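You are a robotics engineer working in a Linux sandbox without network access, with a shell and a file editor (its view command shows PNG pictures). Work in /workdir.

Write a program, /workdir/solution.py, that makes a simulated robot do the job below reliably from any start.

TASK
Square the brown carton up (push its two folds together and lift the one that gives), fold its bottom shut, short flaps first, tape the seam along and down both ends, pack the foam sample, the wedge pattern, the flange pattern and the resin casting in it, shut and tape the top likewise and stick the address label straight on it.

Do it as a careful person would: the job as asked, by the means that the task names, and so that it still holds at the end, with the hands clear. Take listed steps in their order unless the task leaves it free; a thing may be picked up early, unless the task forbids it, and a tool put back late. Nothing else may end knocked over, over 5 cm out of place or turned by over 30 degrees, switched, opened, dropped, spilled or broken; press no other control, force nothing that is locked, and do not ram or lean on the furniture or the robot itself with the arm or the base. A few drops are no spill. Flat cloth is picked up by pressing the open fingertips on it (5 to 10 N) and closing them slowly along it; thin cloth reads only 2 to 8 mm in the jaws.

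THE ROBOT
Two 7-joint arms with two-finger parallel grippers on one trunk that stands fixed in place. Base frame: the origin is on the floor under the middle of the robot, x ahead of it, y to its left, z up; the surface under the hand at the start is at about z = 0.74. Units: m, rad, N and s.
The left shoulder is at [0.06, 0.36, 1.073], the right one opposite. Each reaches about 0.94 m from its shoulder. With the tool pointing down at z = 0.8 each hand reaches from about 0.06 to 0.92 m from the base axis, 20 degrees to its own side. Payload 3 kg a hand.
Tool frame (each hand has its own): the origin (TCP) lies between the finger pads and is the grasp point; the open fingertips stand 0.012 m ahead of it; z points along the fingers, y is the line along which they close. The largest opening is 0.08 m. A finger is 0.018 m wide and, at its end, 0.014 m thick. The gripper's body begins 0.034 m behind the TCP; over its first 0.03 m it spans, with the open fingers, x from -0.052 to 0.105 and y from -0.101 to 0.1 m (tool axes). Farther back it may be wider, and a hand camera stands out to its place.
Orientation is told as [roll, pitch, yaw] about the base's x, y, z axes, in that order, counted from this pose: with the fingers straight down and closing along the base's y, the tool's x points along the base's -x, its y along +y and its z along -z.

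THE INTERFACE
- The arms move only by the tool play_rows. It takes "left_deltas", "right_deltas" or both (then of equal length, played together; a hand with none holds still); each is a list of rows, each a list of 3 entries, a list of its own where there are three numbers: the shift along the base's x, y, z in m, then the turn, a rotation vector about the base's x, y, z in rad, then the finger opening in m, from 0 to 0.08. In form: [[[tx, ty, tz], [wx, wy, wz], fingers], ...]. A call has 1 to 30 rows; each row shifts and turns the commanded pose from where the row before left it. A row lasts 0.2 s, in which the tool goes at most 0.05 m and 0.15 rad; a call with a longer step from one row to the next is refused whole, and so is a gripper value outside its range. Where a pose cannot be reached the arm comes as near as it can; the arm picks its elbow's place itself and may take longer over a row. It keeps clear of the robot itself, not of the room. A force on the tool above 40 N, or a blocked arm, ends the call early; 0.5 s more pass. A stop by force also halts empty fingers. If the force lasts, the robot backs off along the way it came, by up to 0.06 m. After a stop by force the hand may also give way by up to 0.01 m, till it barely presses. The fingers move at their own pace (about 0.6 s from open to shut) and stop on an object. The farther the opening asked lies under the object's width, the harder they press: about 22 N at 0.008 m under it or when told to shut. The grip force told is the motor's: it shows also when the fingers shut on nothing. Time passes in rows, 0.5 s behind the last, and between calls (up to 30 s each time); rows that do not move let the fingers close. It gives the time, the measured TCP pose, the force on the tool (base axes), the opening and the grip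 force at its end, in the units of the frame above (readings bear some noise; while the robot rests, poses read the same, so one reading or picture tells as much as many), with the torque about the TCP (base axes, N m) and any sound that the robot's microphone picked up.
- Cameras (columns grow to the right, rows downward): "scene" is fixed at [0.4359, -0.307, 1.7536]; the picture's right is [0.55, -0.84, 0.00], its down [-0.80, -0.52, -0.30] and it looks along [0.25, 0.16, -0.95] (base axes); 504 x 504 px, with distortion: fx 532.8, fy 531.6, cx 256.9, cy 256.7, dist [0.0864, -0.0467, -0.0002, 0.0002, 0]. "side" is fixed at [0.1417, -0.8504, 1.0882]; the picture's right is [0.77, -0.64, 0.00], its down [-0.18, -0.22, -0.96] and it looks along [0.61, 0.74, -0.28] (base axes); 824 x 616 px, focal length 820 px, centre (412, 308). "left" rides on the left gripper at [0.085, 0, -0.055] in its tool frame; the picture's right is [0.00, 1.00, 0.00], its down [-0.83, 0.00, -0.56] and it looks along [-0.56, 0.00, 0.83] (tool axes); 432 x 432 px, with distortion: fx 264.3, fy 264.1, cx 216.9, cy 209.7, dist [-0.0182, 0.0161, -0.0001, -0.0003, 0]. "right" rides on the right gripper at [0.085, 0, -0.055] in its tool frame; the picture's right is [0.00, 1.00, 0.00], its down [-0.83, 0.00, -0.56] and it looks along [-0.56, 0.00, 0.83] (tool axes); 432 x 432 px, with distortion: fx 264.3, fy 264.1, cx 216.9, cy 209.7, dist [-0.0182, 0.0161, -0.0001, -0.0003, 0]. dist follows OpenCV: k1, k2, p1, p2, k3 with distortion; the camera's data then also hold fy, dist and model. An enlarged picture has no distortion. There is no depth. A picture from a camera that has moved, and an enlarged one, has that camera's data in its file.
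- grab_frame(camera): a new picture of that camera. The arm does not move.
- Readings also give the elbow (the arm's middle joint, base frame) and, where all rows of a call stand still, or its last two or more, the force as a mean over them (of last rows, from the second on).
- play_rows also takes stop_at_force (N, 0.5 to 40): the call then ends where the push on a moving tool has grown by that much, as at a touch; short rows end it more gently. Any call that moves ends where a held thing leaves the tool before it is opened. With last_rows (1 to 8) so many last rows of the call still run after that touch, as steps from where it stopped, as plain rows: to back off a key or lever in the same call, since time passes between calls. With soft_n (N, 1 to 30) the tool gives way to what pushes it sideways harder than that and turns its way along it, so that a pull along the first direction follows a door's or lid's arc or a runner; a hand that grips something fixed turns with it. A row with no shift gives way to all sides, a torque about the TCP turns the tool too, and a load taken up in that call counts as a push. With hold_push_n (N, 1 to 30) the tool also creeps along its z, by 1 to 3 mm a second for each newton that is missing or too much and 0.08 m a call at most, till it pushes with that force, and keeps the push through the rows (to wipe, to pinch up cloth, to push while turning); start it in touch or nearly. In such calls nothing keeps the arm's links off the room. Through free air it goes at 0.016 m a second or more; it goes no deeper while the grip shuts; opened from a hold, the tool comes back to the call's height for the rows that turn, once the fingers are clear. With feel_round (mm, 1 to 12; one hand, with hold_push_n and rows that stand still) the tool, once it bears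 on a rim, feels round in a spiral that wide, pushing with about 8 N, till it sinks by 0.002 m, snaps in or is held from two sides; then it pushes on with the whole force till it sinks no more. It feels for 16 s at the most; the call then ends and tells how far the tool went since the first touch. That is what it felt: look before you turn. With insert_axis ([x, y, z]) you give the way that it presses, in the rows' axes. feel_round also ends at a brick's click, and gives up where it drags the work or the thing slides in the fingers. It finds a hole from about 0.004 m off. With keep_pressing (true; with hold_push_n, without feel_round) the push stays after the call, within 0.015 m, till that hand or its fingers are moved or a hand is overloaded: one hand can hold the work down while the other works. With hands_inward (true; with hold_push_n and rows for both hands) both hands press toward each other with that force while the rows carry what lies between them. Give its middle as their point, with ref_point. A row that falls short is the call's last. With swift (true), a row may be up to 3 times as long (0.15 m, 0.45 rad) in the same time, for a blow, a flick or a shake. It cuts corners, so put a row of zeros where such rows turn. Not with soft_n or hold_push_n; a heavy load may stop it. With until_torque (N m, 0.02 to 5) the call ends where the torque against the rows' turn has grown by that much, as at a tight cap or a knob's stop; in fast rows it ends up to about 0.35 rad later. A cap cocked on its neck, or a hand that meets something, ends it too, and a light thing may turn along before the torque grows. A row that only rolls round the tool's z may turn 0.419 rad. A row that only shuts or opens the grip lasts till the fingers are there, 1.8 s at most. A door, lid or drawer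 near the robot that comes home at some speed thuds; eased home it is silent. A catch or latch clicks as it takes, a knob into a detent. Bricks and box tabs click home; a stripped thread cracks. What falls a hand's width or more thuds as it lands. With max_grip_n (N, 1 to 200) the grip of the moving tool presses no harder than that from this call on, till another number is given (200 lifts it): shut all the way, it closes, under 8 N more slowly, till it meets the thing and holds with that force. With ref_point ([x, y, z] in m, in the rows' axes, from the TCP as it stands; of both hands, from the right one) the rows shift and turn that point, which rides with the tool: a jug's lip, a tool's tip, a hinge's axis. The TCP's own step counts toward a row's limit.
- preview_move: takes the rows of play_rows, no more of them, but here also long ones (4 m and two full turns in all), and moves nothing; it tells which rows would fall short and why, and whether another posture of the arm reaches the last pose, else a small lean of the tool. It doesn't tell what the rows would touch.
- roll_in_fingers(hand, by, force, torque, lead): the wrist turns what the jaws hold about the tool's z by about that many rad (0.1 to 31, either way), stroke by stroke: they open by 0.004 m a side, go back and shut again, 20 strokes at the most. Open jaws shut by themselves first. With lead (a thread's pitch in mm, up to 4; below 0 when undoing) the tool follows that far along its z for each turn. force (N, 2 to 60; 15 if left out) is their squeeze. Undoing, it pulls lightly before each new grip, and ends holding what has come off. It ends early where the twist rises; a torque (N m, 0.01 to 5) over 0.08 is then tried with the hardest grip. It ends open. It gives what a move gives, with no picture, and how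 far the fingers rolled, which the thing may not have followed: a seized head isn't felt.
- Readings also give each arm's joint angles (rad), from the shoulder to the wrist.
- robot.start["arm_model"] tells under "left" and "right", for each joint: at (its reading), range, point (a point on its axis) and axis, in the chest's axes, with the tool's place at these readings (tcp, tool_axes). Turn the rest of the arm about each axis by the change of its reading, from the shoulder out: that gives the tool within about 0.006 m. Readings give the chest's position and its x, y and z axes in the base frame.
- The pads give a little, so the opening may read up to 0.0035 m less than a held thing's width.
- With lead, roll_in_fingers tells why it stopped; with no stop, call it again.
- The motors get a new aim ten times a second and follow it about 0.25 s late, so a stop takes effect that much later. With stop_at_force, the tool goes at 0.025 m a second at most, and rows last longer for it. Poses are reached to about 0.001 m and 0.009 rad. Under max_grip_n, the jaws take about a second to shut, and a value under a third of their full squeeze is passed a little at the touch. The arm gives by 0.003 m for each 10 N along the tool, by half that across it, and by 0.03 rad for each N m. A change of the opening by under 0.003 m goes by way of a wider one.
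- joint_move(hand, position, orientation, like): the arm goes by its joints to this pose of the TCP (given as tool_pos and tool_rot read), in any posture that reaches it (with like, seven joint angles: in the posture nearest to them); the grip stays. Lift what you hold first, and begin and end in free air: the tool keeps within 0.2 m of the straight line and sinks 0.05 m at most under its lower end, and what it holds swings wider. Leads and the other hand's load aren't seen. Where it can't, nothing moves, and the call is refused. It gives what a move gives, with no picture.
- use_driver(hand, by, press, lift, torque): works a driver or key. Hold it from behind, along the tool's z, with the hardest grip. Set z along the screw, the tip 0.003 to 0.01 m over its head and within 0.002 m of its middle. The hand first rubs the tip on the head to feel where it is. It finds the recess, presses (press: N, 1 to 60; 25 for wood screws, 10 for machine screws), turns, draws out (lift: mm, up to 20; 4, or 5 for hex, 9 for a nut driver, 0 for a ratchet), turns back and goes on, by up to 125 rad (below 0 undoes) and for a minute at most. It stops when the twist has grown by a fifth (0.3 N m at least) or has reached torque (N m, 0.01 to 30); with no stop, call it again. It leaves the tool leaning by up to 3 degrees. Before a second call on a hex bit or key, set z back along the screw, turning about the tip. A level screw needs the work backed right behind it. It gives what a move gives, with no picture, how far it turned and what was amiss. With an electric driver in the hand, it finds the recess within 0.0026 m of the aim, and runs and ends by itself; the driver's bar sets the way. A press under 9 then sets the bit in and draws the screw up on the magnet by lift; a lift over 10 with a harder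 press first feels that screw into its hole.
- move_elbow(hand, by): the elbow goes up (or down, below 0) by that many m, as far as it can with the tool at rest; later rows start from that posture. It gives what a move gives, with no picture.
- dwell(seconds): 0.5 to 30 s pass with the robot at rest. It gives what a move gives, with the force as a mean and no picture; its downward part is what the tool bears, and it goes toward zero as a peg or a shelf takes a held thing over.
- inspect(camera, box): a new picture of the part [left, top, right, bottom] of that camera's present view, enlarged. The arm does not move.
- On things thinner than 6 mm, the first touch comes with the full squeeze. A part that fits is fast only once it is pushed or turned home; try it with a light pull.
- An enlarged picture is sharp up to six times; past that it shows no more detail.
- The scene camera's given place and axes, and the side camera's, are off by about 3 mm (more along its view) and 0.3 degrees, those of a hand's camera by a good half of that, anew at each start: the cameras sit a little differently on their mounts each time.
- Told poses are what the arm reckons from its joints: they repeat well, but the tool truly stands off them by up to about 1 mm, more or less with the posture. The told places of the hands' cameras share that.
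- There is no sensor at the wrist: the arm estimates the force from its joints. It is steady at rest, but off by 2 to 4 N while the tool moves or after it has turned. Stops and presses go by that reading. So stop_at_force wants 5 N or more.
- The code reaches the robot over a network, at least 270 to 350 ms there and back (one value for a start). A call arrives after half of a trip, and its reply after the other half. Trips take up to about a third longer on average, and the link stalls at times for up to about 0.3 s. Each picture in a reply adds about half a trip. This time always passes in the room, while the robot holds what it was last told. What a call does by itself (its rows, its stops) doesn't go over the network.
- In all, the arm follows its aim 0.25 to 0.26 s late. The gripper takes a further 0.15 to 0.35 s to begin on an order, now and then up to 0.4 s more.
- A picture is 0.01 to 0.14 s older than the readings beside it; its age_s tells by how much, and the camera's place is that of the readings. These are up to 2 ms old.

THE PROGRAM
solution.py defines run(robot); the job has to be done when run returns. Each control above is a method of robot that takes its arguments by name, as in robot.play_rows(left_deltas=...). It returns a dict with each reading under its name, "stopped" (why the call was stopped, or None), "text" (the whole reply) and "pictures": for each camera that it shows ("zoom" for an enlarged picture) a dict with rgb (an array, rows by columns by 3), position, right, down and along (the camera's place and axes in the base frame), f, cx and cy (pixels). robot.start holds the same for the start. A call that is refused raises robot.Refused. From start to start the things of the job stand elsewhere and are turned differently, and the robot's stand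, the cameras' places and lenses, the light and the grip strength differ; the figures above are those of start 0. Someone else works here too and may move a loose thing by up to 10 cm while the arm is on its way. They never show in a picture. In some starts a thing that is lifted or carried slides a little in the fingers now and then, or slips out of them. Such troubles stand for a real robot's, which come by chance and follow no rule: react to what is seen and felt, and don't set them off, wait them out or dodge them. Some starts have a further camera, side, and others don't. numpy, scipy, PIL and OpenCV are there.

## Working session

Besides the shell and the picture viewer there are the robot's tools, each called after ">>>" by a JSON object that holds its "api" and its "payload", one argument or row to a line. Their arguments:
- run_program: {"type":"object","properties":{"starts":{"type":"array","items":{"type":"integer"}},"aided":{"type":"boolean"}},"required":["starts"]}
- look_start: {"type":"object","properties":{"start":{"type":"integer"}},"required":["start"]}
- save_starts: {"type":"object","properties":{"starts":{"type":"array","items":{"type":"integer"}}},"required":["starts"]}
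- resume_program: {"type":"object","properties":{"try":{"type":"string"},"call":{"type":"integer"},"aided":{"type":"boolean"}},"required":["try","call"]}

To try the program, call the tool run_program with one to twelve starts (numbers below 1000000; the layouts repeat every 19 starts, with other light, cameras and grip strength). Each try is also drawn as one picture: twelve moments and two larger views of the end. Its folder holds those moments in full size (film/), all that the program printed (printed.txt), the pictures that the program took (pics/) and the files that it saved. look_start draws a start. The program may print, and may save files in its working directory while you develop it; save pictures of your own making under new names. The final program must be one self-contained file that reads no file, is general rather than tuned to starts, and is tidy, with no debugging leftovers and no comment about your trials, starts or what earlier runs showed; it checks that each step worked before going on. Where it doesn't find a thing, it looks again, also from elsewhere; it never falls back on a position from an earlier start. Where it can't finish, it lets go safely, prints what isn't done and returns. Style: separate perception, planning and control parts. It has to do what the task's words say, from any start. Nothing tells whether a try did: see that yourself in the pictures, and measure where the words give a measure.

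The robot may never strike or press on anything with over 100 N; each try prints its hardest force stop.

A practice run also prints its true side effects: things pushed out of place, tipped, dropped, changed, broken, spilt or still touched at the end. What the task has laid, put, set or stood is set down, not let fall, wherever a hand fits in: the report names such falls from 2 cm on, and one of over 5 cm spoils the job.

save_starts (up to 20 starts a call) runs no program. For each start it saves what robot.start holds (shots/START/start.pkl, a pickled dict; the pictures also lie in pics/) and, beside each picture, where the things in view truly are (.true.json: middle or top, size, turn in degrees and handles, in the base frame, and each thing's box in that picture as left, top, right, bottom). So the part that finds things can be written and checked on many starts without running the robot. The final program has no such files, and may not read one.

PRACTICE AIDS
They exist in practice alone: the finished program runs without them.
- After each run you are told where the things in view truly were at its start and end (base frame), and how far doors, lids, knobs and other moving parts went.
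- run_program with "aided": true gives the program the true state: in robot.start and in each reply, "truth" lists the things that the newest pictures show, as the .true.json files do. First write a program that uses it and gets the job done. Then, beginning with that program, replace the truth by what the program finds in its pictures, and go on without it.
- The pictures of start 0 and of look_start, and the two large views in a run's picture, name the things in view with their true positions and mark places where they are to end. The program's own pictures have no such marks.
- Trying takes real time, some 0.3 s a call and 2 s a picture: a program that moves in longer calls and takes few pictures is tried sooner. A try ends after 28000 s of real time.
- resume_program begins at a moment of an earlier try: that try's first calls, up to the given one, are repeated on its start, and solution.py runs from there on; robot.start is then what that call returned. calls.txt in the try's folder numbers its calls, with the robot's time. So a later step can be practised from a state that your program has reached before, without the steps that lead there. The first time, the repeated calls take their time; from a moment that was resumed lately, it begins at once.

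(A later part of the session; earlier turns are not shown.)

```bash
cd /workdir; head -c 29000 src/5_job.py
```

```text
# ======================================================================
# The job
# ======================================================================

ATTEMPTS = 6
WHOLE_TABLE = (0.3, 1.0, -0.62, 0.36)
GUN_AREA = (0.3, 1.0, -0.95, 0.0)
SHORT_FOLDED, ALL_FOLDED = (68, 68, 0, 0), (88, 88, 45, 45)
FLARED = (0, 0, -31, -24)


class Job:
    """The steps.  Each begins by looking at how things stand, so that it can be tried again."""

    def __init__(self, robot):
        self.arms = Arms(robot)
        self.white = {}
        self.table = self.layout = self.carton = self.label = self.gun = self.gun_home = None
        self.items = {}              # name: shape and place of what is still on the table
        self.carried = None          # hand and pose at which the item in it was taken
        self.stowed = set()          # items that have been carried to the carton
        self.handle = None           # the gun's handle as seen when it was taken
        self.has_label = False
        self.lift = 0.11             # at which items are carried

    def steps(self):
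        packing = [(f"pack the {stowing.name}", lambda stowing=stowing: self.pack(stowing))
                   for stowing in PACKING]
        return [("find the things", self.survey),
                ("make room for the carton", self.make_room),
                ("square the carton up", self.square_up),
                ("stand the carton bottom up", self.stand_up),
                ("fold the bottom shut", lambda: self.fold_flaps(STILTS)),
                ("tape the bottom", lambda: self.tape(STILTS)),
                ("turn the carton upright", self.turn_upright),
                ("open the top wide", self.flare),
                *packing,
                ("fold the top shut", lambda: self.fold_flaps(SHUT)),
                ("tape the top", lambda: self.tape(SHUT)),
                ("stick the label on", self.stick_label),
                ("press the label down and check it", self.check_label)]

    def run(self):
        steps = self.steps()
        while steps and self.attempt(*steps[0]):
            steps.pop(0)
        print("Not done: " + "; ".join(name for name, _ in steps) if steps else "All done.")

    def attempt(self, name, step):
        for _ in range(ATTEMPTS):
            try:
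                step()
                return True
            except (Trouble, self.arms.robot.Refused) as trouble:
                print(f"Could not {name}: {trouble}")
                self.let_go()
        return False

    def let_go(self):
        """Take the hands clear and put down what they hold."""
        try:
            self.arms.back_off()
            if self.handle is not None and self.arms.opening("right") > 0.012:
                self.arms.travel((survey_poses(0.55)[0], None))
                self.return_gun()
            if self.carried and self.arms.opening(self.carried[0]) > 0.012:
                self.put_down(*self.carried)
        except (Trouble, self.arms.robot.Refused) as trouble:
            print(f"Could not let go as planned: {trouble}")
            self.arms.back_off()
        if self.arms.opening("right") < 0.012:
            self.handle = None
        self.carried = None

    # ---- Looking ----

    def look(self, *hands):
        views = []
        for hand in hands or HANDS:
            view = View(self.arms.picture(hand), self.white.get(hand))
            for other in HANDS:
                parts = hand_parts(self.arms.opening(other))[:4 if other == hand else None]
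                view.hide([self.arms.pose(other).carry(part) for part in parts])
            self.white[hand] = view.white
            self.arms.trim(hand)
            views.append(view)
        return views

    def look_over_table(self):
        views = []
        for x in (0.56, 0.76):
            self.arms.travel(survey_poses(x))
            views += self.look()
        return views

    def survey(self):
        self.white = {}
        views = self.look_over_table()
        carton = find_flat_carton(views, (*WHOLE_TABLE[:3], 0.1))
        self.gun = self.gun_home = find_gun(views, GUN_AREA)
        self.label = find_label(views, (0.5, 1.05, -0.3, 0.35))
        items = {name: find_item(views, item, area=WHOLE_TABLE) for name, item in ITEMS.items()}
        things = {"carton": carton, "tape gun": self.gun, "label": self.label, **items}
        if not all(things.values()):
            raise Trouble("can't see the " + ", ".join(name for name in things if not things[name]))
        self.carton = carton.place
        self.items = {name: (ITEMS[name], found.place) for name, found in items.items()}
        self.table = find_table(views, placed(lying_carton(2))(self.carton)
                                + placed(GUN_PARTS)(self.gun)
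                                + [place.to_base(part) for item, place in self.items.values()
                                   for part in item.parts])
        self.layout = plan_layout(self.table, self.fixtures())

    def fixtures(self):
        return (board_boxes(self.table) + [Box.about(self.label, [part]) for part in (FEEDER, LABEL + Z * FEEDER_HEIGHT)]
                + [Box.about(self.gun, [part]) for part in GUN_PARTS])

    def obstacles(self, but=None):
        return self.fixtures() + [Box.about(place, item.parts)
                                  for name, (item, place) in self.items.items() if name != but]

    def see_carton(self, height, *stages):
        """Look at the carton from both ends; a stage is a shape and its likely states.

        Gives the index of the stage that fits best, its state and the views.
        """
        for area in (None, around(self.carton, 0.16)):
            poses = carton_view_poses(self.carton, height)
            self.arms.travel(raised(poses, 0.05) if area else poses)
            views = self.look()
            yaws = np.arange(-45, 46, 9) + self.carton.yaw
            finds = [locate(views, "card", shape, states, self.carton, area, yaws) for shape, states in stages]
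            best = max(filter(None, finds), key=lambda found: found.score, default=None)
            if best and (area or best.score > 0.7):
                self.carton = best.place
                return [found is best for found in finds].index(True), best.state, views
        raise Trouble("can't make out the carton")

    def follow_carton(self, views, shape, states):
        """Check in passing that the carton is where it was, and allow for a small shift."""
        found = locate(views, "card", shape, states, self.carton, least=0.5)
        if found is None:
            raise Trouble("the carton has been moved")
        if not found.place.near(self.carton, 0.009, 2.5):
            self.carton = found.place

    def see_flaps(self, middle, *states):
        """The folds of the standing carton's upper flaps; it is first slid to the work place if need be."""
        work = self.layout.work
        for slides_left in (2, 1, 0):
            flaps = self.see_carton(middle + 0.02, (lambda folds: standing_carton(middle, folds), states))[1]
            if self.carton.near(work, 0.022, 7) or not slides_left or min(flaps[2:]) <= 25 < max(flaps[2:]):
                return flaps
            self.arms.play(sliding_stroke(self.carton, work, middle, flaps))
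            self.carton = work

    def seek_item(self, name):
        """Look for an item round its last place, and then all over the table."""
        place = self.items[name][1]
        x, y = np.clip(place.x, 0.5, 0.72), np.clip(place.y, 0.0, 0.25)
        self.arms.travel((looking(vec(x, y, TABLE), -10, 75, 0.42).jaws(0.08), None))
        for views in (lambda: self.look("left"), self.look_over_table):
            seen = views()
            finds = [(find_item(seen, item, area=WHOLE_TABLE), item) for item in ITEMS[name].postures()]
            finds = [(found.score + 0.08 * (item is ITEMS[name]), item, found.place)
                     for found, item in finds if found]
            if finds:
                self.items[name] = max(finds, key=lambda find: find[0])[1:]
                return
        raise Trouble(f"can't see the {name}")

    # ---- Moving items ----

    def pick(self, name, plan):
        """Take an item up with the grasp that plan(item, place) gives; None if it gives none."""
        for _ in range(ATTEMPTS):
            item, place = self.items[name]
            grasp = plan(item, place)
            if grasp is None:
                return None
            hand, pose = grasp.hand, grasp.pose.at(place)
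            self.arms.move(hand, pose.up(self.lift + 0.02), pose.up(0.065))
            found = find_item(self.look(hand), item, place)
            if not found or not found.place.near(place, 0.015, 15):
                self.arms.move(hand, pose.up(self.lift))
                self.make_way(hand)
                self.seek_item(name)
                continue
            self.items[name] = item, found.place
            pose = grasp.pose.at(found.place)
            self.arms.move(hand, pose.up(0.035).slow(2), pose.slow(4), pose.jaws(0.0).slow(5))
            if abs(self.arms.opening(hand) - item.width) < 0.012:
                self.carried = hand, pose
                self.arms.move(hand, pose.jaws(0.0).up(0.03).slow(3), pose.jaws(0.0).up(self.lift))
                if self.arms.opening(hand) > 0.012:
                    return grasp
            self.carried = None
            self.arms.move(hand, self.arms.aim[hand].jaws(pose.grip).slow(3), pose.up(self.lift))
        raise Trouble(f"can't get hold of the {name}")

    def make_way(self, hand):
        if hand == "right":
            self.arms.travel((None, survey_poses(0.56)[1]))

    def put_down(self, hand, pose):
        """Lower what the hand holds at this pose until it bears, and let go."""
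        held = pose.jaws(0.0)
        self.arms.move(hand, held.up(self.lift), held.up(0.05), held.up(0.025).slow(3))
        self.arms.feel(hand, held.up(-0.001))
        self.carried = None
        self.arms.move(hand, self.arms.aim[hand].jaws(pose.grip).slow(4), pose.up(0.04).slow(2), pose.up(self.lift))
        self.make_way(hand)

    def park(self, name, beside, room=None):
        """Move an item to where it is out of the room and can be packed from, or else a stage nearer."""
        lean = next(stowing.lean for stowing in PACKING if stowing.name == name)
        later = carton_box(self.layout.work)
        boxes = self.obstacles(name) + beside
        spots = []

        def plan(item, place):
            grasp = plan_grasp(item, place, boxes, HANDS, (0, 12, -12, 24, -24, -34), (0, 14, -14), (0, 1, -1))
            if grasp.room < -0.015:
                return None
            spot = plan_parking(item, place, grasp, lean, self.table, boxes, later, room)
            if grasp.hand == "right":
                spot = spot or plan_parking(item, place, grasp, 0, self.table, boxes)
                self.arms.travel((looking(vec(0.55, 0.4, TABLE), 0, 72, 0.5), None))
            spots.append(spot)
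            return spot and grasp

        grasp = self.pick(name, plan)
        if grasp:
            self.put_down(grasp.hand, grasp.held.at(spots[-1]))
            self.items[name] = self.items[name][0], spots[-1]

    def make_room(self):
        """Move the items that lie where the carton and the hands will be."""
        drag = plan_drag(self.carton, self.layout.squaring, self.fixtures())[1]
        room = underside(self.layout.room, swept(drag[::3]))
        flat = [Box.about(self.carton, lying_carton(2))]
        leans = {stowing.name: stowing.lean for stowing in PACKING}
        for name in 3 * sorted(self.items, key=lambda name: -self.items[name][1].y):
            item, place = self.items[name]
            boxes = self.fixtures() + carton_box(self.layout.work)
            if (Box.about(place, item.parts).gap(room) < 0.012
                    or plan_grasp(item, place, boxes, ("left",), (leans[name],)).room < 0.003):
                self.park(name, flat, room)

    # ---- The carton ----

    def see_lying_carton(self):
        """The angle to which the lying carton is opened."""
        return self.see_carton(0.04, (lying_shape, [(2,), (20,), (45,), (68,)]))[1][0]

    def still_there(self, angle):
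        return shows_carton(self.look(), self.carton, lying_carton(angle))

    def square_up(self):
        goal = self.layout.squaring
        tips = iter((0.0045, 0.006, 0.0035))
        for _ in range(9):
            angle = self.see_lying_carton()
            if angle > 55:
                return
            if angle < 25 and not self.carton.near(goal, 0.012, 4):
                end, stroke = plan_drag(self.carton, goal, self.obstacles())
                self.arms.play(stroke[:1])
                if self.still_there(angle):
                    self.arms.play(stroke[1:])
                    self.carton = end
                continue
            hover, lift, bend = (at(self.carton, stroke) for stroke in
                                 squaring_strokes(angle if angle > 6 else 2, next(tips, 0.0045)))
            self.arms.play(hover)
            if self.still_there(angle) and not self.arms.try_play(lift + bend):
                self.arms.back_off()
        raise Trouble("it doesn't stay open")

    def carry(self, turn, pivot, end):
        self.arms.play(carrying_stroke(turn, self.carton, pivot, end))
        self.carton = end

    def stand_up(self):
        standing = (lambda flaps: standing_carton(STILTS, flaps), [OPEN])
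        stage, state, _ = self.see_carton(0.08, standing, (lying_shape, [(68,), (85,)]))
        if stage == 1:
            self.carton = Place(*self.carton.to_base(X * cos(state[0]) * WIDTH / 2)[:2], self.carton.yaw)
            pivot = Place(*self.layout.squaring.to_base(X * 0.03)[:2], self.layout.squaring.yaw)
            self.carry(STAND_UP, pivot, self.layout.work)
            self.see_carton(STILTS + 0.02, standing)

    def fold_flaps(self, middle):
        begun = OPEN if middle == STILTS else FLARED
        states = [begun, SHORT_FOLDED[:2] + begun[2:], ALL_FOLDED[:3] + begun[3:], ALL_FOLDED]
        flaps = self.see_flaps(middle, *states)
        if min(flaps[:2]) < 32 and max(flaps[2:]) < 15:
            self.arms.play(at(self.carton, short_flap_stroke(middle, 130 if middle == STILTS else 120)))
            flaps = self.see_flaps(middle, *states)
            if min(flaps[:2]) < 32:
                raise Trouble("a short flap is still up")
        if min(flaps[2:]) < 28:
            near, far = np.minimum(flaps[2:] - 3, (20, 0))
            self.arms.play(at(self.carton, long_flap_stroke(self.carton, middle, near, far)))
            flaps = self.see_flaps(middle, *states)
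        if min(flaps[2:]) < 28:
            raise Trouble("a long flap is still up")

    def turn_upright(self):
        stages = [rigid(standing_carton(STILTS, CLOSED)), rigid(lying_carton(90, CLOSED)),
                  (lambda flaps: standing_carton(SHUT, flaps), [OPEN])]
        for _ in range(4):
            stage = self.see_carton(0.1, *stages)[0]
            if stage == 0:
                self.carry(LAY_DOWN, self.layout.turning, self.layout.turning)
            elif stage == 1:
                self.carry(SET_UPRIGHT, self.layout.turning, self.layout.turning)
            else:
                return
        raise Trouble("it doesn't turn over")

    def flare(self):
        flaps = self.see_flaps(SHUT, OPEN, FLARED)
        if max(flaps[2:]) > -12:
            self.arms.play(at(self.carton, flaring_stroke()))
            flaps = self.see_flaps(SHUT, OPEN, FLARED)
        if max(flaps[2:]) > -12:
            raise Trouble("a long flap is still in the way")

    # ---- Taping ----

    def see_gun(self, boxes):
        """Look at the gun from over its last place, or else seek it all over the table."""
        above = gun_grasp(self.gun).shifted(-0.03 * heading(self.gun.yaw)).up(0.2).jaws(0.08)
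        gun = None
        if hand_room("right", above, boxes) > 0.02:
            self.arms.travel((None, above))
            gun = find_gun(self.look("right"), around(self.gun, 0.13))
        if gun is None:
            self.arms.travel((None, looking(vec(0.66, -0.58, TABLE), 0, 72, 0.55).jaws(0.08)))
            gun = find_gun(self.look("right"), GUN_AREA) or find_gun(self.look_over_table(), GUN_AREA)
        if gun is None:
            raise Trouble("can't see the tape gun")
        moved, self.gun = not gun.near(self.gun, 0.03, 15), gun
        return moved

    def take_gun(self):
        boxes = board_boxes(self.table) + carton_box(self.carton, 0.0)
        for _ in range(ATTEMPTS):
            if self.see_gun(boxes):
                continue
            if gun_room(self.gun, boxes) < 0.006:
                self.gun, poses = plan_gun_shift(self.gun, self.gun_home, boxes)
                self.arms.move("right", *poses)
                continue
            grasp = gun_grasp(self.gun)
            self.arms.move("right", grasp.shifted(-0.02 * heading(self.gun.yaw)).up(0.08).jaws(0.08))
            if handle_at(self.look("right"), self.gun) < 0.3:
                continue
            self.arms.move("right", grasp.up(0.045).slow(2), grasp.slow(5), grasp.jaws(0.0).slow(5))
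            if 0.016 < self.arms.opening("right") < 0.028:
                self.handle = handle_seen(self.look("right")[0], self.arms.pose("right"))
                if self.handle is not None:
                    self.arms.move("right", grasp.jaws(0.0).up(0.03).slow(4), grasp.jaws(0.0).up(0.1).slow(3))
                    return
            self.arms.move("right", grasp.slow(3), grasp.up(0.1))
        raise Trouble("can't get hold of the tape gun")

    def gun_slip(self):
        """By how much the gun has turned and sunk in the fingers since it was taken."""
        seen = handle_seen(self.look("right")[0], self.arms.pose("right"), self.handle)
        if seen is None:
            raise Trouble("the tape gun is not in the hand")
        return (seen - self.handle)[:2]

    def return_gun(self):
        if self.arms.aim["right"].R[2, 2] > -0.9:
            top = max(self.arms.aim["right"].p[2] - TABLE - 0.22, 2 * SHUT)
            way = gun_way(self.carton, min(top, STILTS + SHUT) + 0.03)
            self.arms.move("right", *way[::-1])
        rest = Pose(self.gun_home.origin, self.gun_home.axes)
        self.arms.move("right", rest.holding(gun_hold()).up(0.1).slow(14))
        slip, deeper = self.gun_slip()
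        rest = rest.holding(gun_hold(slip, 0, deeper))
        self.arms.move("right", rest.up(0.04).slow(3), rest.up(0.015).slow(3))
        self.arms.feel("right", rest.up(-0.001))
        self.gun, self.handle = self.gun_home, None
        self.arms.move("right", self.arms.aim["right"].jaws(0.05).slow(4), rest.up(0.04).slow(2), rest.up(0.2))

    def lay_tape(self, top):
        way = gun_way(self.carton, top)
        self.arms.move("right", way[0].slow(14), *way[1:])
        slip, deeper = self.gun_slip()
        views = self.look("left")
        seen = gun_seen(views[0], self.arms.pose("right"), slip, deeper)
        along = seen[1] if seen is not None and abs(seen[1]) > 0.007 else 0.0
        if abs(slip) > 16 or deeper > 0.01 or abs(along) > 0.018:
            raise Trouble("the tape gun has slid in the fingers")
        views[0].hide([self.arms.pose("right").carry(gun_hold().carry(part)) for part in GUN_PARTS], margin=6)
        self.follow_carton(views, lambda flaps: standing_carton(top - SHUT, flaps), [ALL_FOLDED, CLOSED])
        place = self.carton
        strokes, harder = (Taping(*(at(place, stroke) for stroke in
                                    taping_strokes(top, gun_hold(slip, along, deeper), extra)))
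                           for extra in (0.0, 0.004))
        try:
            self.arms.play(strokes.hold_flaps)
            self.arms.play(strokes.anchor)
            if "rip" not in self.arms.sounds:
                strokes = harder
                self.arms.play(strokes.anchor)
            self.arms.play(strokes.onto_top)
            self.arms.play(strokes.along_top)
            self.arms.raise_elbow("left")
            self.arms.try_play(strokes.hold_carton)
            self.arms.play(strokes.down_end)
            self.lift_left_hand(top, strokes.let_carton_go)
            self.arms.play(strokes.cut + strokes.leave)
        except Trouble:
            self.lift_left_hand(top, strokes.let_carton_go)
            self.arms.try_play(alone("right", *gun_escape(place, top, self.arms.aim["right"])) + strokes.leave)
            raise

    def lift_left_hand(self, top, stroke):
        pose = self.arms.aim["left"]
        if self.arms.off_aim("left", stroke[-1][0], 0.05):
            rise = max(TABLE + top + 0.13 - pose.p[2], 0.0)
            self.arms.try_play(alone("left", pose.up(rise / 6).slow(2), pose.up(rise)) + stroke)

    def see_shut_carton(self, middle):
        """Gives the views; the long flaps may stand up, but their angle is not measured."""
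        stages = [rigid(standing_carton(middle, flaps)) for flaps in (CLOSED, ALL_FOLDED)]
        return self.see_carton(middle + 0.02, *stages)[2]

    def bring_shut_carton(self, middle, goal):
        if not self.carton.near(goal, 0.013, 4):
            self.arms.play(sliding_stroke(self.carton, goal, middle, CLOSED))
            self.carton = goal
            self.see_shut_carton(middle)

    def taped(self, middle):
        seam, left, right = tape_cover(self.see_shut_carton(middle), self.carton, middle + SHUT)
        return seam > 0.85 and min(left, right) > 0.026

    def tape(self, middle):
        if not self.taped(middle):
            self.bring_shut_carton(middle, self.layout.work)
            self.take_gun()
            self.lay_tape(middle + SHUT)
            self.return_gun()
            if not self.taped(middle):
                raise Trouble("the tape is not on all the way")

    # ---- Packing ----

    def look_inside(self, item):
        """Look down into the carton, take its place anew, and give the item's span in it."""
        for _ in range(2):
            self.arms.travel(inside_view_poses(self.carton))
            views = self.look()
            found = locate(views, "card", lambda flaps: standing_carton(SHUT, flaps), [FLARED], self.carton)
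            if found:
                self.carton = found.place
                return packed_span(views[0], self.carton, item)
            self.see_flaps(SHUT, FLARED)
        raise Trouble("can't see into the carton")

    def pack(self, stowing):
        name, self.lift = stowing.name, 0.21
        if name in self.stowed and self.look_inside(ITEMS[name]):
            del self.items[name]
            return
        self.arms.travel((None, inside_view_poses(self.carton)[1]))

        def plan(item, place):
            boxes = self.obstacles(name) + carton_box(self.carton)
            grasp = plan_grasp(item, place, boxes, ("left",), (stowing.lean,))
            return grasp if grasp.room > -0.003 else None

        if not self.pick(name, plan):
            self.park(name, carton_box(self.carton))
            raise Trouble("there was no room to take it")
        self.stowed.add(name)
        self.stow(stowing, self.items[name][0])
        if not self.look_inside(ITEMS[name]):
            raise Trouble("it is not in the carton")
        del self.items[name]

    def stow(self, stowing, item):
        """Set the item in the left hand down in the carton, and push it aside for the next."""
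        def hand(tilt, lean, height, x=None):
            return inside(tilt, lean, height, x).at(self.carton)

        lean = stowing.lean
        self.arms.move("left", hand(0, lean, 0.25), hand(0, lean, 0.15), hand(0, lean, 0.11).slow(3))
        self.arms.trim("left")
        for tilt in (stowing.tilt, stowing.tilt / 2, 0):
            low = FLOOR + item.hi[2] * cos(tilt) + item.hi[1] * abs(sin(tilt))
            self.arms.move("left", hand(0, lean, low + 0.055).slow(2), hand(tilt, lean, low + 0.042).slow(4))
            self.arms.feel("left", hand(tilt, lean, low))
            if self.arms.pose("left").p[2] < TABLE + low + 0.012 or tilt == 0:
                break
            self.arms.move("left", hand(tilt, lean, low + 0.045).slow(3))
        self.carried = None
        released = self.arms.aim["left"].jaws(self.arms.opening("left") + 0.011)
        self.arms.move("left", released.slow(4), hand(tilt, lean, max(0.072, released.p[2] - TABLE + 0.02)).slow(3))
        if stowing.push and tilt == stowing.tilt:
            tilt, x, opening = stowing.push
            lean = 5
            self.arms.move("left", hand(tilt, lean, 0.068).jaws(0.0).slow(6), hand(tilt, lean, 0.06))
            self.arms.feel("left", hand(tilt, lean, 0.038))
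            if self.arms.pose("left").p[2] < TABLE + 0.046:
                upright = hand(0, lean, 0.038, x)
                self.arms.move("left", upright.slow(5), *[upright.jaws(grip).slow(2) for grip
                                                         in np.arange(0.02, opening + 0.001, 0.02)],
                               upright.jaws(max(opening - 0.03, 0)).slow(2))
        self.arms.move("left", hand(0, lean, 0.095).slow(5), hand(0, lean, 0.25))

    # ---- The label ----

    def take_label(self):
        for _ in range(ATTEMPTS):
            self.arms.play(label_pick_stroke(self.label)[0][:1])
            label = find_label(self.look("left"), around(self.label, 0.12))
            if label is None:
                self.label = find_label(self.look_over_table(), (0.5, 1.05, -0.3, 0.35)) or self.label
                continue
            moved, self.label = label.distance(self.label) > 0.015, label
            if not moved:
                there, away = label_pick_stroke(label)
                self.arms.play(there)
                self.has_label = True
                self.arms.play(away)
                return
        raise Trouble("can't see the label on its feeder")

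    def stick_label(self):
        self.see_shut_carton(SHUT)
        if not self.has_label:
            self.bring_shut_carton(SHUT, plan_labelling(self.table, self.fixtures(), self.label, self.carton))
            self.take_label()
        hold = label_hold()
        watch = looking(self.carton.to_base(LABEL_SPOT + Z * 0.06), self.carton.yaw + 165, 50, 0.32)
        self.arms.play([(label_hover(hold, 0.08).at(self.carton), watch.jaws(0.08))])
        for height in (0.05, 0.03, 0.025):
            self.arms.move("left", label_hover(hold, height).at(self.carton).slow(4))
            views = self.look("right")
            hold = label_seen(views[0], self.arms.pose("left"))
            if hold is None:
                self.has_label = False
                raise Trouble("the label is not in the hand")
            views[0].hide([self.arms.pose("left").carry(hold.carry(LABEL))])
            self.follow_carton(views, *rigid(standing_carton(SHUT, CLOSED)))
        if not self.arms.try_play(at(self.carton, labelling_stroke(hold))):
            self.arms.move("left", self.arms.aim["left"].jaws(0.012).slow(4))
            self.arms.back_off()

    def check_label(self):
        views = self.see_shut_carton(SHUT)
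        label = find_stuck_label(views, self.carton, LABEL_SPOT)
        if label is None:
            self.arms.play(at(self.carton, pressing_stroke()))
            raise Trouble("the label doesn't lie flat on the top")
        if abs(label[2]) > 6:
            print(f"The label is {abs(label[2]):.0f} degrees off straight.")


def run(robot):
    Job(robot).run()
```

```bash
cd /workdir; tail -c +29001 src/5_job.py; cat dev/hook.py; cat dev/off.py; cat dev/ed.py; cat res.py; cat sm.sh; ls runs | tail -12
```

```text
# ---------------- development hook ----------------
import sys, os, json, pickle, time, traceback
np.set_printoptions(precision=3, suppress=True, linewidth=200)
_LOG = open("log.txt", "a", buffering=1)
_D = {"calls": 0, "truth": {}, "time": 0.0, "pic": 0}
STOP_AT = 99
SUBST = True


def log(*a):
    print("[%d %.0f]" % (_D["calls"], _D["time"]), *a, file=_LOG)


def where():
    f = sys._getframe(); n = []
    while f:
        if f.f_code.co_name not in ("run", "attempt", "<lambda>", "play", "move", "try_play", "call", "_play", "where", "_see", "send", "wrapped", "_attempt") and isinstance(f.f_locals.get("self"), (Job, Arms)):
            n.append(f.f_code.co_name)
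        f = f.f_back
    return "/".join(n[::-1])


def mm(v):
    return ",".join("%.0f" % (1000 * x) for x in v)


def pl(p):
    return "None" if p is None else "%.0f,%.0f,%.1f" % (p[0] * 1000, p[1] * 1000, p[2])


class Spy:
    def __init__(self, robot):
        self.r = robot; self.Refused = robot.Refused; self.start = robot.start; self.take(robot.start)

    def take(self, reply):
        _D["time"] = reply.get("time", _D["time"])
        for t in reply.get("truth") or []:
            _D["truth"][t["name"]] = dict(t, seen=_D["calls"])

    def __getattr__(self, name):
        def call(**kw):
            try:
                reply = getattr(self.r, name)(**kw)
            except self.Refused as e:
                log("REFUSED", name, str(e)[:200]); raise
            _D["calls"] += 1
            self.take(reply)
            tc = true_carton()
            if tc and _D.get("tc") and (tc[0].distance(_D["tc"]) > 0.006 or abs(wrap(tc[0].yaw - _D["tc"].yaw, 180)) > 2.5) and not re.search("carry|square_up|see_flaps$|bring_shut_carton$", where()):
                log("MOVED", where(), pl(_D["tc"]), "->", pl(tc[0]))
                _D["tc"] = None
            if tc and (not _D.get("tc") or re.search("carry|square_up|see_flaps$|bring_shut_carton$", where())):
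                _D["tc"] = tc[0]
            if name == "move_elbow":
                log("ELBOW", np.round(reply["left_elbow"], 2))
            if name == "grab_frame":
                _D["pic"] += 1
            if name == "joint_move":
                log("JM", where(), kw["hand"], mm(kw["position"]), np.round(reply[kw["hand"] + "_joint angles"], 1), reply["stopped"])
            if name == "play_rows":
                s = ""
                for h in HANDS:
                    if h + "_deltas" in kw:
                        s += " %s%s F%s w%.0f q%s" % (h[0], mm(reply[h + "_tool_pos"]), ",".join("%.0f" % x for x in reply[h + "_ft_force"]), 1000 * reply[h + "_gripper_width"], ",".join("%.1f" % x for x in reply[h + "_joint angles"]))
                        n = len(kw[h + "_deltas"])
                heard = re.findall(r"heard:(.*)", reply["text"])
                short = re.findall(r"[^\n]*short by[^\n]*", reply["text"])
                if short:
                    open("short.txt", "a").write(reply["text"] + "\n")
                    short = [re.sub(r"hand out of reach.*?\(", "", short[0])]
                log(" ", where(), n, s, *heard, *(["STOP", reply["stopped"]] if reply["stopped"] else []), *(["SHORT", short[0][:200]] if short else []))
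            return reply
        return call


def true_carton():
    T = _D["truth"]
    if "brown carton" not in T or "brown carton inside" not in T:
        return None
    walls = sorted([t for n, t in T.items() if n.endswith(" wall")], key=lambda t: -t["seen"])
    if not walls:
        return None
    F = vec(*T["brown carton"]["centre"]); up = -unit(walls[0]["axis"]); a = heading(T["brown carton"]["yaw"])
    a = unit(a - up * (a @ up)); w = np.cross(a, up)
    th = walls[0]["now"] if "back" not in walls[0]["name"] else 180 - walls[0]["now"]
    if th < 78 and w[2] > 0.9:
        return Place(F[0], F[1], T["brown carton"]["yaw"]), 0.0, th, None
    if w @ (vec(*T["brown carton inside"]["top"]) - F) < 0:
        a, w = -a, -w
    c = F + w * (0.00175 + 0.08 * sin(th)) + a * 0.08 * cos(th)
    place = Place(c[0], c[1], wrap(bearing(a) + 90, 180) - 90)
    flaps = [np.nan] * 4
    for n, t in T.items():
        if n.endswith("flap") and t["pivot"][2] > c[2] + 0.03 and abs(up[2]) > 0.9 and t["seen"] > _D["calls"] - 3:
            q = place.to_local(t["pivot"])
            flaps[int(q[0] > 0) if abs(q[0]) > 0.06 else 2 + int(q[1] > 0)] = t["now"]
    return place, c[2] - TABLE, th, vec(*flaps)


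def true_place(name):
    t = _D["truth"].get(name)
    if t is None or t["seen"] < _D["calls"] - 6:
        return None
    if "gun" in name:
        return Place(*t["handles"][0][:2], t["yaw"])
    return Place(*t["centre"][:2], t["yaw"] + 90 * ("label" in name))


def diff(a, b, period=360):
    return "-" if a is None or b is None else "d%.1f,%.1f,%.1f" % (1000 * (a.x - b.x), 1000 * (a.y - b.y), wrap(a.yaw - b.yaw, period))


_see_carton = Job.see_carton


def _see(self, height, *stages):
    t0 = time.process_time()
    try:
        r = _see_carton(self, height, *stages)
    except Trouble:
        tc = true_carton(); log("SEE FAIL", tc and (pl(tc[0]), tc[1:])); raise
    tc = true_carton()
    log("SEE", where(), pl(self.carton), "stage", r[0], np.round(r[1]), "score %.2f" % _D.get("score", 0), *((diff(self.carton, tc[0]), "h%.0f a%.0f" % (1000 * tc[1], tc[2]), tc[3] if tc[3] is None else np.round(tc[3])) if tc else ()), "cpu%.1f" % (time.process_time() - t0))
    return r


Job.see_carton = _see


def watch(name, show):
    fn = globals()[name]

    def wrapped(*a, **k):
        t0 = time.process_time()
        r = fn(*a, **k)
        try:
            out = show(r, *a, **k)
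            if isinstance(out, list):
                log("SUBST", name); r = out[1]; out = out[0]
            if out is not None:
                log(name.upper(), out, "cpu%.1f" % (time.process_time() - t0))
        except Exception:
            log("hook error", name, traceback.format_exc()[-300:])
        return r
    globals()[name] = wrapped


def s_place(true_name):
    def show(r, *a, **k):
        t = true_place(true_name); text = pl(r) + " " + diff(r, t)
        if SUBST and t and (r is None or r.distance(t) > 0.02 or abs(wrap(r.yaw - t.yaw)) > 10):
            return [text + " true " + pl(t), t]
        return text
    return show


def s_item(r, views, item, near=None, area=None):
    name = [n for n in ITEMS if ITEMS[n].colour == item.colour][0]; t = true_place(name)
    return "%s %s %s %s" % (name.split()[0], pl(r and r.place), diff(r and r.place, t, 360 if "wedge" in name else 180), r and round(r.score, 2))


def s_flat(r, *a, **k):
    t = true_carton()
    return "%s %s %s" % (pl(r and r.place), diff(r and r.place, t and t[0]), r and round(r.score, 2))


def s_locate(r, views, colour, *a, **k):
    if colour == "card" and r:
        _D["score"] = r.score if _D.get("score_at") != _D["calls"] else max(r.score, _D["score"]); _D["score_at"] = _D["calls"]


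def s_handle(r, view, tool, *a, **k):
    t = _D["truth"].get("red tape gun"); s = "None" if r is None else "%.1f %s" % (r[0], mm(r[1:]))
    if t and t["seen"] >= _D["calls"] - 1:
        d = tool.R.T @ (vec(*t["centre"]) - vec(*t["handles"][0]))
        s += " true slip %.1f handle at %s" % (np.degrees(np.arctan2(d[2], -d[0])), mm(tool.R.T @ (vec(*t["handles"][0]) - tool.p)))
    return s


def s_label(r, view, tool):
    t = _D["truth"].get("address label")
    if r is None:
        return "None"
    return "middle %s yaw %.1f" % (mm(tool.carry(r.p)), bearing(tool.R @ r.R[:, 0])) + (" true %s %s" % (mm(t["centre"]), t["yaw"] + 90) if t else "")


def plain(x):
    if isinstance(x, tuple) and hasattr(x, "_fields"):
        return {"@": type(x).__name__, "v": [plain(v) for v in x]}
    if isinstance(x, dict):
        return {k: plain(v) for k, v in x.items()}
    if isinstance(x, (list, tuple)):
        return type(x)(plain(v) for v in x)
    return x


def rich(x):
    if isinstance(x, dict) and "@" in x:
        r = globals()[x["@"]](*[rich(v) for v in x["v"]])
        if x["@"] == "Item":
            return next((i for i in ITEMS.values() if i.colour == r.colour and np.allclose(i.hi, r.hi)), r)
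        return r
    if isinstance(x, dict):
        return {k: rich(v) for k, v in x.items()}
    if isinstance(x, (list, tuple)):
        return type(x)(rich(v) for v in x)
    return x


def things_line():
    tc = true_carton(); out = []
    for n in ITEMS:
        t = _D["truth"].get(n)
        if t and tc:
            out.append("%s %s y%.0f t%.0f" % (n[:2], mm(tc[0].to_local(t["centre"])), wrap(t["yaw"] - tc[0].yaw), t["tilt"]))
    return " | ".join(out)


def run(robot):
    for name, show in dict(find_gun=s_place("red tape gun"), find_label=s_place("address label"), find_item=s_item, find_flat_carton=s_flat, locate=s_locate,
                           handle_seen=s_handle, label_seen=s_label, gun_seen=lambda r, *a: str(r), tape_cover=lambda r, *a: str(np.round(r, 3)),
                           find_table=lambda r, *a: mm(r[:2]) + " " + pl(r[2]), packed_span=lambda r, *a: str(r and mm(r)) + " " + things_line(), find_stuck_label=lambda r, *a: str(r),
                           plan_layout=lambda r, *a: " ".join(map(pl, r[:3])), plan_parking=lambda r, *a: pl(r), plan_drag=lambda r, *a: pl(r[0]), plan_gun_shift=lambda r, *a: pl(r[0]), shows_carton=lambda r, *a: None if r else "False", plan_labelling=lambda r, *a: pl(r)).items():
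        if name in globals():
            watch(name, show)
    spy = Spy(robot); job = Job(spy); first = 0
    number = int(re.search(r"start(\d+)", os.getcwd()).group(1))
    if robot.start["time"] > 0:
        path = json.load(open("/workdir/dev/resume.json"))[str(number)]
        state = rich(pickle.load(open(path, "rb"))); first = state.pop("step"); _D["calls"] = state.pop("calls"); job.arms.aim = state.pop("aim")
        job.__dict__.update(state)
    steps = job.steps(); names = [n for n, _ in steps]
    job.steps = lambda: steps[first:STOP_AT]
    _attempt_ = job.attempt; _let_go = job.let_go

    def _attempt(name, step):
        k = names.index(name); log("STEP", k, name)
        pickle.dump(plain(dict({a: v for a, v in job.__dict__.items() if a not in ("arms", "steps", "attempt", "let_go")}, step=k, calls=_D["calls"], aim=job.arms.aim)), open("ck%d.pkl" % k, "wb"))
        return _attempt_(name, step)

    def let_go():
        log("TROUBLE", str(sys.exc_info()[1])[:200])
        for cam in ("side", "scene"):
            try:
                spy.grab_frame(camera=cam)
            except robot.Refused:
                pass
        _let_go()
    job.attempt, job.let_go = _attempt, let_go
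    try:
        if "main" in globals():
            main(job, number)
        else:
            job.run()
        if STOP_AT < len(steps):
            _attempt(names[STOP_AT], lambda: None)
    except Exception:
        log("CRASH", traceback.format_exc()[-700:])
    log("END", things_line())
import sys,glob,json,time,pickle; sys.path.insert(0,'/workdir/dev')
exec(open('/tmp/core.py').read())
from lay import XE,truth
from PIL import Image
np.set_printoptions(precision=3,suppress=True,linewidth=170)
def load(f):
    f=f[:-4] if f.endswith('.png') else f
    c=json.load(open(f+'.json')); c['rgb']=np.array(Image.open(f+'.png').convert('RGB')); return c
def toolof(v):
    A=np.array([[0,1,0],[-0.829,0,-0.559],[-0.559,0,0.829]]); R=v.axes.T@A; return Pose(v.position-R@vec(0.085,0,-0.055),R)
def handview(f,opening=0.08,white=None):
    v=View(load(f),white); P=toolof(v); v.hide([P.carry(p) for p in hand_parts(opening)[:4]]); return v
def draw(v,parts,im=None,k=2,col=(0,255,255)):
    if im is None: im=cv2.resize((v.rgb*(0.6+0.4*v.clear[...,None])).astype(np.uint8),None,fx=k,fy=k,interpolation=cv2.INTER_CUBIC)
    if parts:
        a,b,s,n=outline(v,parts,3); p=v.project(np.vstack(parts))
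        for q in p[a]+s*(p[b]-p[a]): cv2.circle(im,tuple(int(round(x)) for x in (q+0.5)*k-0.5),0 if k<2 else 1,col,-1)
    return im
def sheet(ims,cols=3,f='/workdir/v/m.png'):
    h=max(i.shape[0] for i in ims); w=max(i.shape[1] for i in ims); S=np.zeros((h*((len(ims)+cols-1)//cols),w*cols,3),np.uint8)
    for k,i in enumerate(ims): S[k//cols*h:k//cols*h+i.shape[0],k%cols*w:k%cols*w+i.shape[1]]=i
    Image.fromarray(S).save(f)
def picfile(run,call):
    """file of the picture taken in this call of a fresh try"""
    calls=[l.split() for l in open(f'/workdir/runs/{run}/calls.txt') if l[0].isdigit()]
    n=sum(c[3] in('grab_frame','inspect') for c in calls if int(c[0])<=call and int(c[0])>first_call(run))
    return sorted(f for f in glob.glob(f'/workdir/runs/{run}/pics/*.png') if '/000_' not in f)[n-1]
def first_call(run):
    return int(open(f'/workdir/runs/{run}/log.txt').readline()[1:].split()[0])
def sees(run,pat='SEE '):
    for l in open(f'/workdir/runs/{run}/log.txt'):
        if re.search(pat,l) and ' SEE ' in l and 'FAIL' not in l:
            w=l.split(); c=int(w[0][1:]); x,y,a=map(float,w[4].split(',')); yield c,Place(x/1000,y/1000,a),[handview(picfile(run,c-1)),handview(picfile(run,c))],l
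G='/workdir/src/1_geometry.py'; V='/workdir/src/2_perception.py'; F='/workdir/src/2b_finders.py'; P='/workdir/src/3_planning.py'; L='/workdir/src/3b_layout.py'; C='/workdir/src/4_control.py'; J='/workdir/src/5_job.py'; H='/workdir/dev/hook.py'
def sub(f,a,b,n=1):
    s=open(f).read(); assert s.count(a)>=1,(f,a); open(f,'w').write(s.replace(a,b) if n==0 else s.replace(a,b,n))
def span(f,a,b,new):
    """replace from the start of a to the start of b (b None = end of file)"""
    s=open(f).read(); i=s.index(a); j=len(s) if b is None else s.index(b,i+1); open(f,'w').write(s[:i]+new+s[j:])
#!/usr/bin/env python3
# res.py step run_dir...  -> sets dev/resume.json and prints the call numbers
import sys,json,pickle,re,os
f='/workdir/dev/resume.json'; R=json.load(open(f)) if os.path.exists(f) else {}
for d in sys.argv[2:]:
    p=f'/workdir/runs/{d}/ck{sys.argv[1]}.pkl'; R[re.search(r'start(\d+)',d).group(1)]=p; print(d,pickle.load(open(p,'rb'))['calls'])
json.dump(R,open(f,'w'))
#!/bin/bash
# sm.sh run_prefix [pattern] : summary lines of logs
for d in /workdir/runs/$1*; do echo "== $(basename $d): $(grep STEP $d/log.txt | tail -1) / $(tail -1 $d/log.txt | cut -c1-12)"; grep -E "${2:-TROUBLE|CRASH|Error|SUBST|REFUSED|FAIL}" $d/log.txt | cut -c1-${3:-170} | head -${4:-6}; done
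044_start12
044_start15
044_start3
044_start5
045_start10
045_start13
045_start15
045_start2
045_start4
045_start5
045_start6
045_start9
```

```bash
cd /workdir; for d in runs/0[34]*; do if [ -f $d/log.txt ]; then grep -nE "lay_tape|return_gun|take_gun" $d/log.txt | grep -E "STOP" | cut -c1-230 | sed "s|^|$(basename $d) |"; fi; done | tail -30; echo; sed -n '/^\[10[0-9] /,/^\[118 /p' runs/045_start9/log.txt | cut -c1-200 | head -40
```

```text
043_start3 108:[113 287]   tape/lay_tape 30  r663,-677,869 F-3,-1,-2 w0 q-0.3,0.7,-0.2,1.7,0.2,0.8,-0.8 STOP stopped in row 1 (right hand): the held thing left the tool; the commanded pose is now the measured one
043_start8 140:[146 400]   tape/return_gun/feel 1  r752,-647,794 F-1,0,-3 w22 q-0.2,1.0,-0.2,1.3,0.3,0.8,-0.9 STOP stopped in row 1 (right hand): the force on the tool changed by as much as was asked; the commanded pose now lies on the row's
044_start12 114:[116 290]   let_go/return_gun/feel 1  r723,-665,798 F-2,0,4 w0 q-0.5,0.9,0.1,1.5,-0.1,0.7,-0.2 STOP stopped in row 1 (right hand): the held thing left the tool; the commanded pose is now the measured one
044_start5 116:[115 296]   tape/lay_tape 30  r541,-473,1046 F-3,0,3 w0 q-0.6,-0.2,0.4,2.4,-0.4,0.8,-1.4 STOP stopped in row 21 (right hand): the held thing left the tool; the commanded pose is now the measured one
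044_start5 129:[129 322]   tape/take_gun 12  r682,-551,783 F-1,2,1 w50 q-0.8,0.8,0.5,1.8,-0.6,0.7,-2.0 STOP stopped in row 8 (right hand): the force on the tool passed its limit at 40 N (the readings are from after the stop); the commanded p
045_start2 136:[122 347]   tape/return_gun/feel 1  r621,-664,799 F-1,0,4 w0 q0.1,0.8,-0.7,1.8,0.8,0.7,-1.3 STOP stopped in row 1 (right hand): the held thing left the tool; the commanded pose is now the measured one
045_start9 374:[379 975]   tape/lay_tape 30  r514,-402,1012 F0,-0,1 w28 q-0.7,-0.4,0.8,2.7,-1.6,0.7,-0.5  thud STOP stopped in row 30 (right hand): the force on the tool passed its limit at 40 N (the readings are from after the stop); the co

[100 260]   tape/bring_shut_carton 30  l591,-34,1063 F-1,-2,-3 w60 q0.6,0.3,-0.1,1.8,0.7,1.1,-1.7 r539,-205,1063 F-2,-3,-2 w60 q0.5,-0.2,-0.3,2.4,0.7,0.8,-1.5
[101 263]   tape/bring_shut_carton/see_shut_carton/see_carton/travel 8  l495,60,1180 F-2,-2,-0 w80 q0.7,-0.2,-0.1,2.0,0.0,1.2,-0.6 r407,-231,1180 F-1,-2,-0 w80 q0.2,-0.7,0.1,2.4,0.1,1.3,-0.4
[103 263] SEE tape/bring_shut_carton/see_shut_carton 569,-127,-108.0 stage 1 [] score 0.87 d-1.1,-0.6,-1.0 h129 a90 [87. 87. 49. 46.] cpu0.1
[104 268]   tape/take_gun/see_gun/travel 15  r535,-686,970 F-2,-1,0 w80 q-0.2,0.2,-0.4,2.1,0.1,0.9,-0.9
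[105 268] FIND_GUN None - cpu0.1
[106 272]   tape/take_gun/see_gun/travel 8  r556,-580,1186 F0,-1,1 w80 q-0.1,0.1,-0.3,1.6,-0.1,1.7,-0.4
[107 272] FIND_GUN 400,-548,-144.4 d11.6,6.4,178.6 cpu0.8
[108 274]   tape/take_gun/see_gun/travel 2  r557,-580,1187 F-2,-0,2 w80 q-0.1,0.1,-0.3,1.6,-0.1,1.7,-0.4
[109 274] FIND_GUN 400,-547,-144.4 d12.0,6.5,178.6 cpu0.8
[109 274] PLAN_GUN_SHIFT 440,-627,-104.4 cpu0.5
[110 284]   tape/take_gun 30  r436,-620,784 F-4,-1,-2 w22 q-0.4,0.4,-0.2,2.5,0.2,0.3,-2.0
[111 287]   tape/take_gun 10  r440,-627,933 F-1,-2,-1 w45 q-0.3,-0.0,-0.3,2.5,-0.0,0.7,-1.9
[112 292]   tape/take_gun/see_gun/travel 23  r434,-654,968 F-1,1,2 w80 q-0.5,-0.1,-0.2,2.4,-0.0,0.8,1.2
[113 292] FIND_GUN 436,-639,76.1 d-0.8,1.9,0.1 cpu0.1
[114 298]   tape/take_gun/see_gun/travel 23  r443,-613,969 F-1,-1,-0 w80 q-0.3,-0.1,-0.3,2.5,-0.1,0.8,-1.9
[115 298] FIND_GUN 438,-640,75.7 d1.3,0.8,-0.3 cpu0.1
[116 301]   tape/take_gun 4  r448,-604,849 F-1,-2,0 w80 q-0.2,0.2,-0.3,2.5,0.1,0.4,-2.0
[118 305]   tape/take_gun 12  r453,-584,769 F-2,-0,-0 w22 q-0.3,0.4,-0.2,2.5,0.3,0.2,-2.0
```

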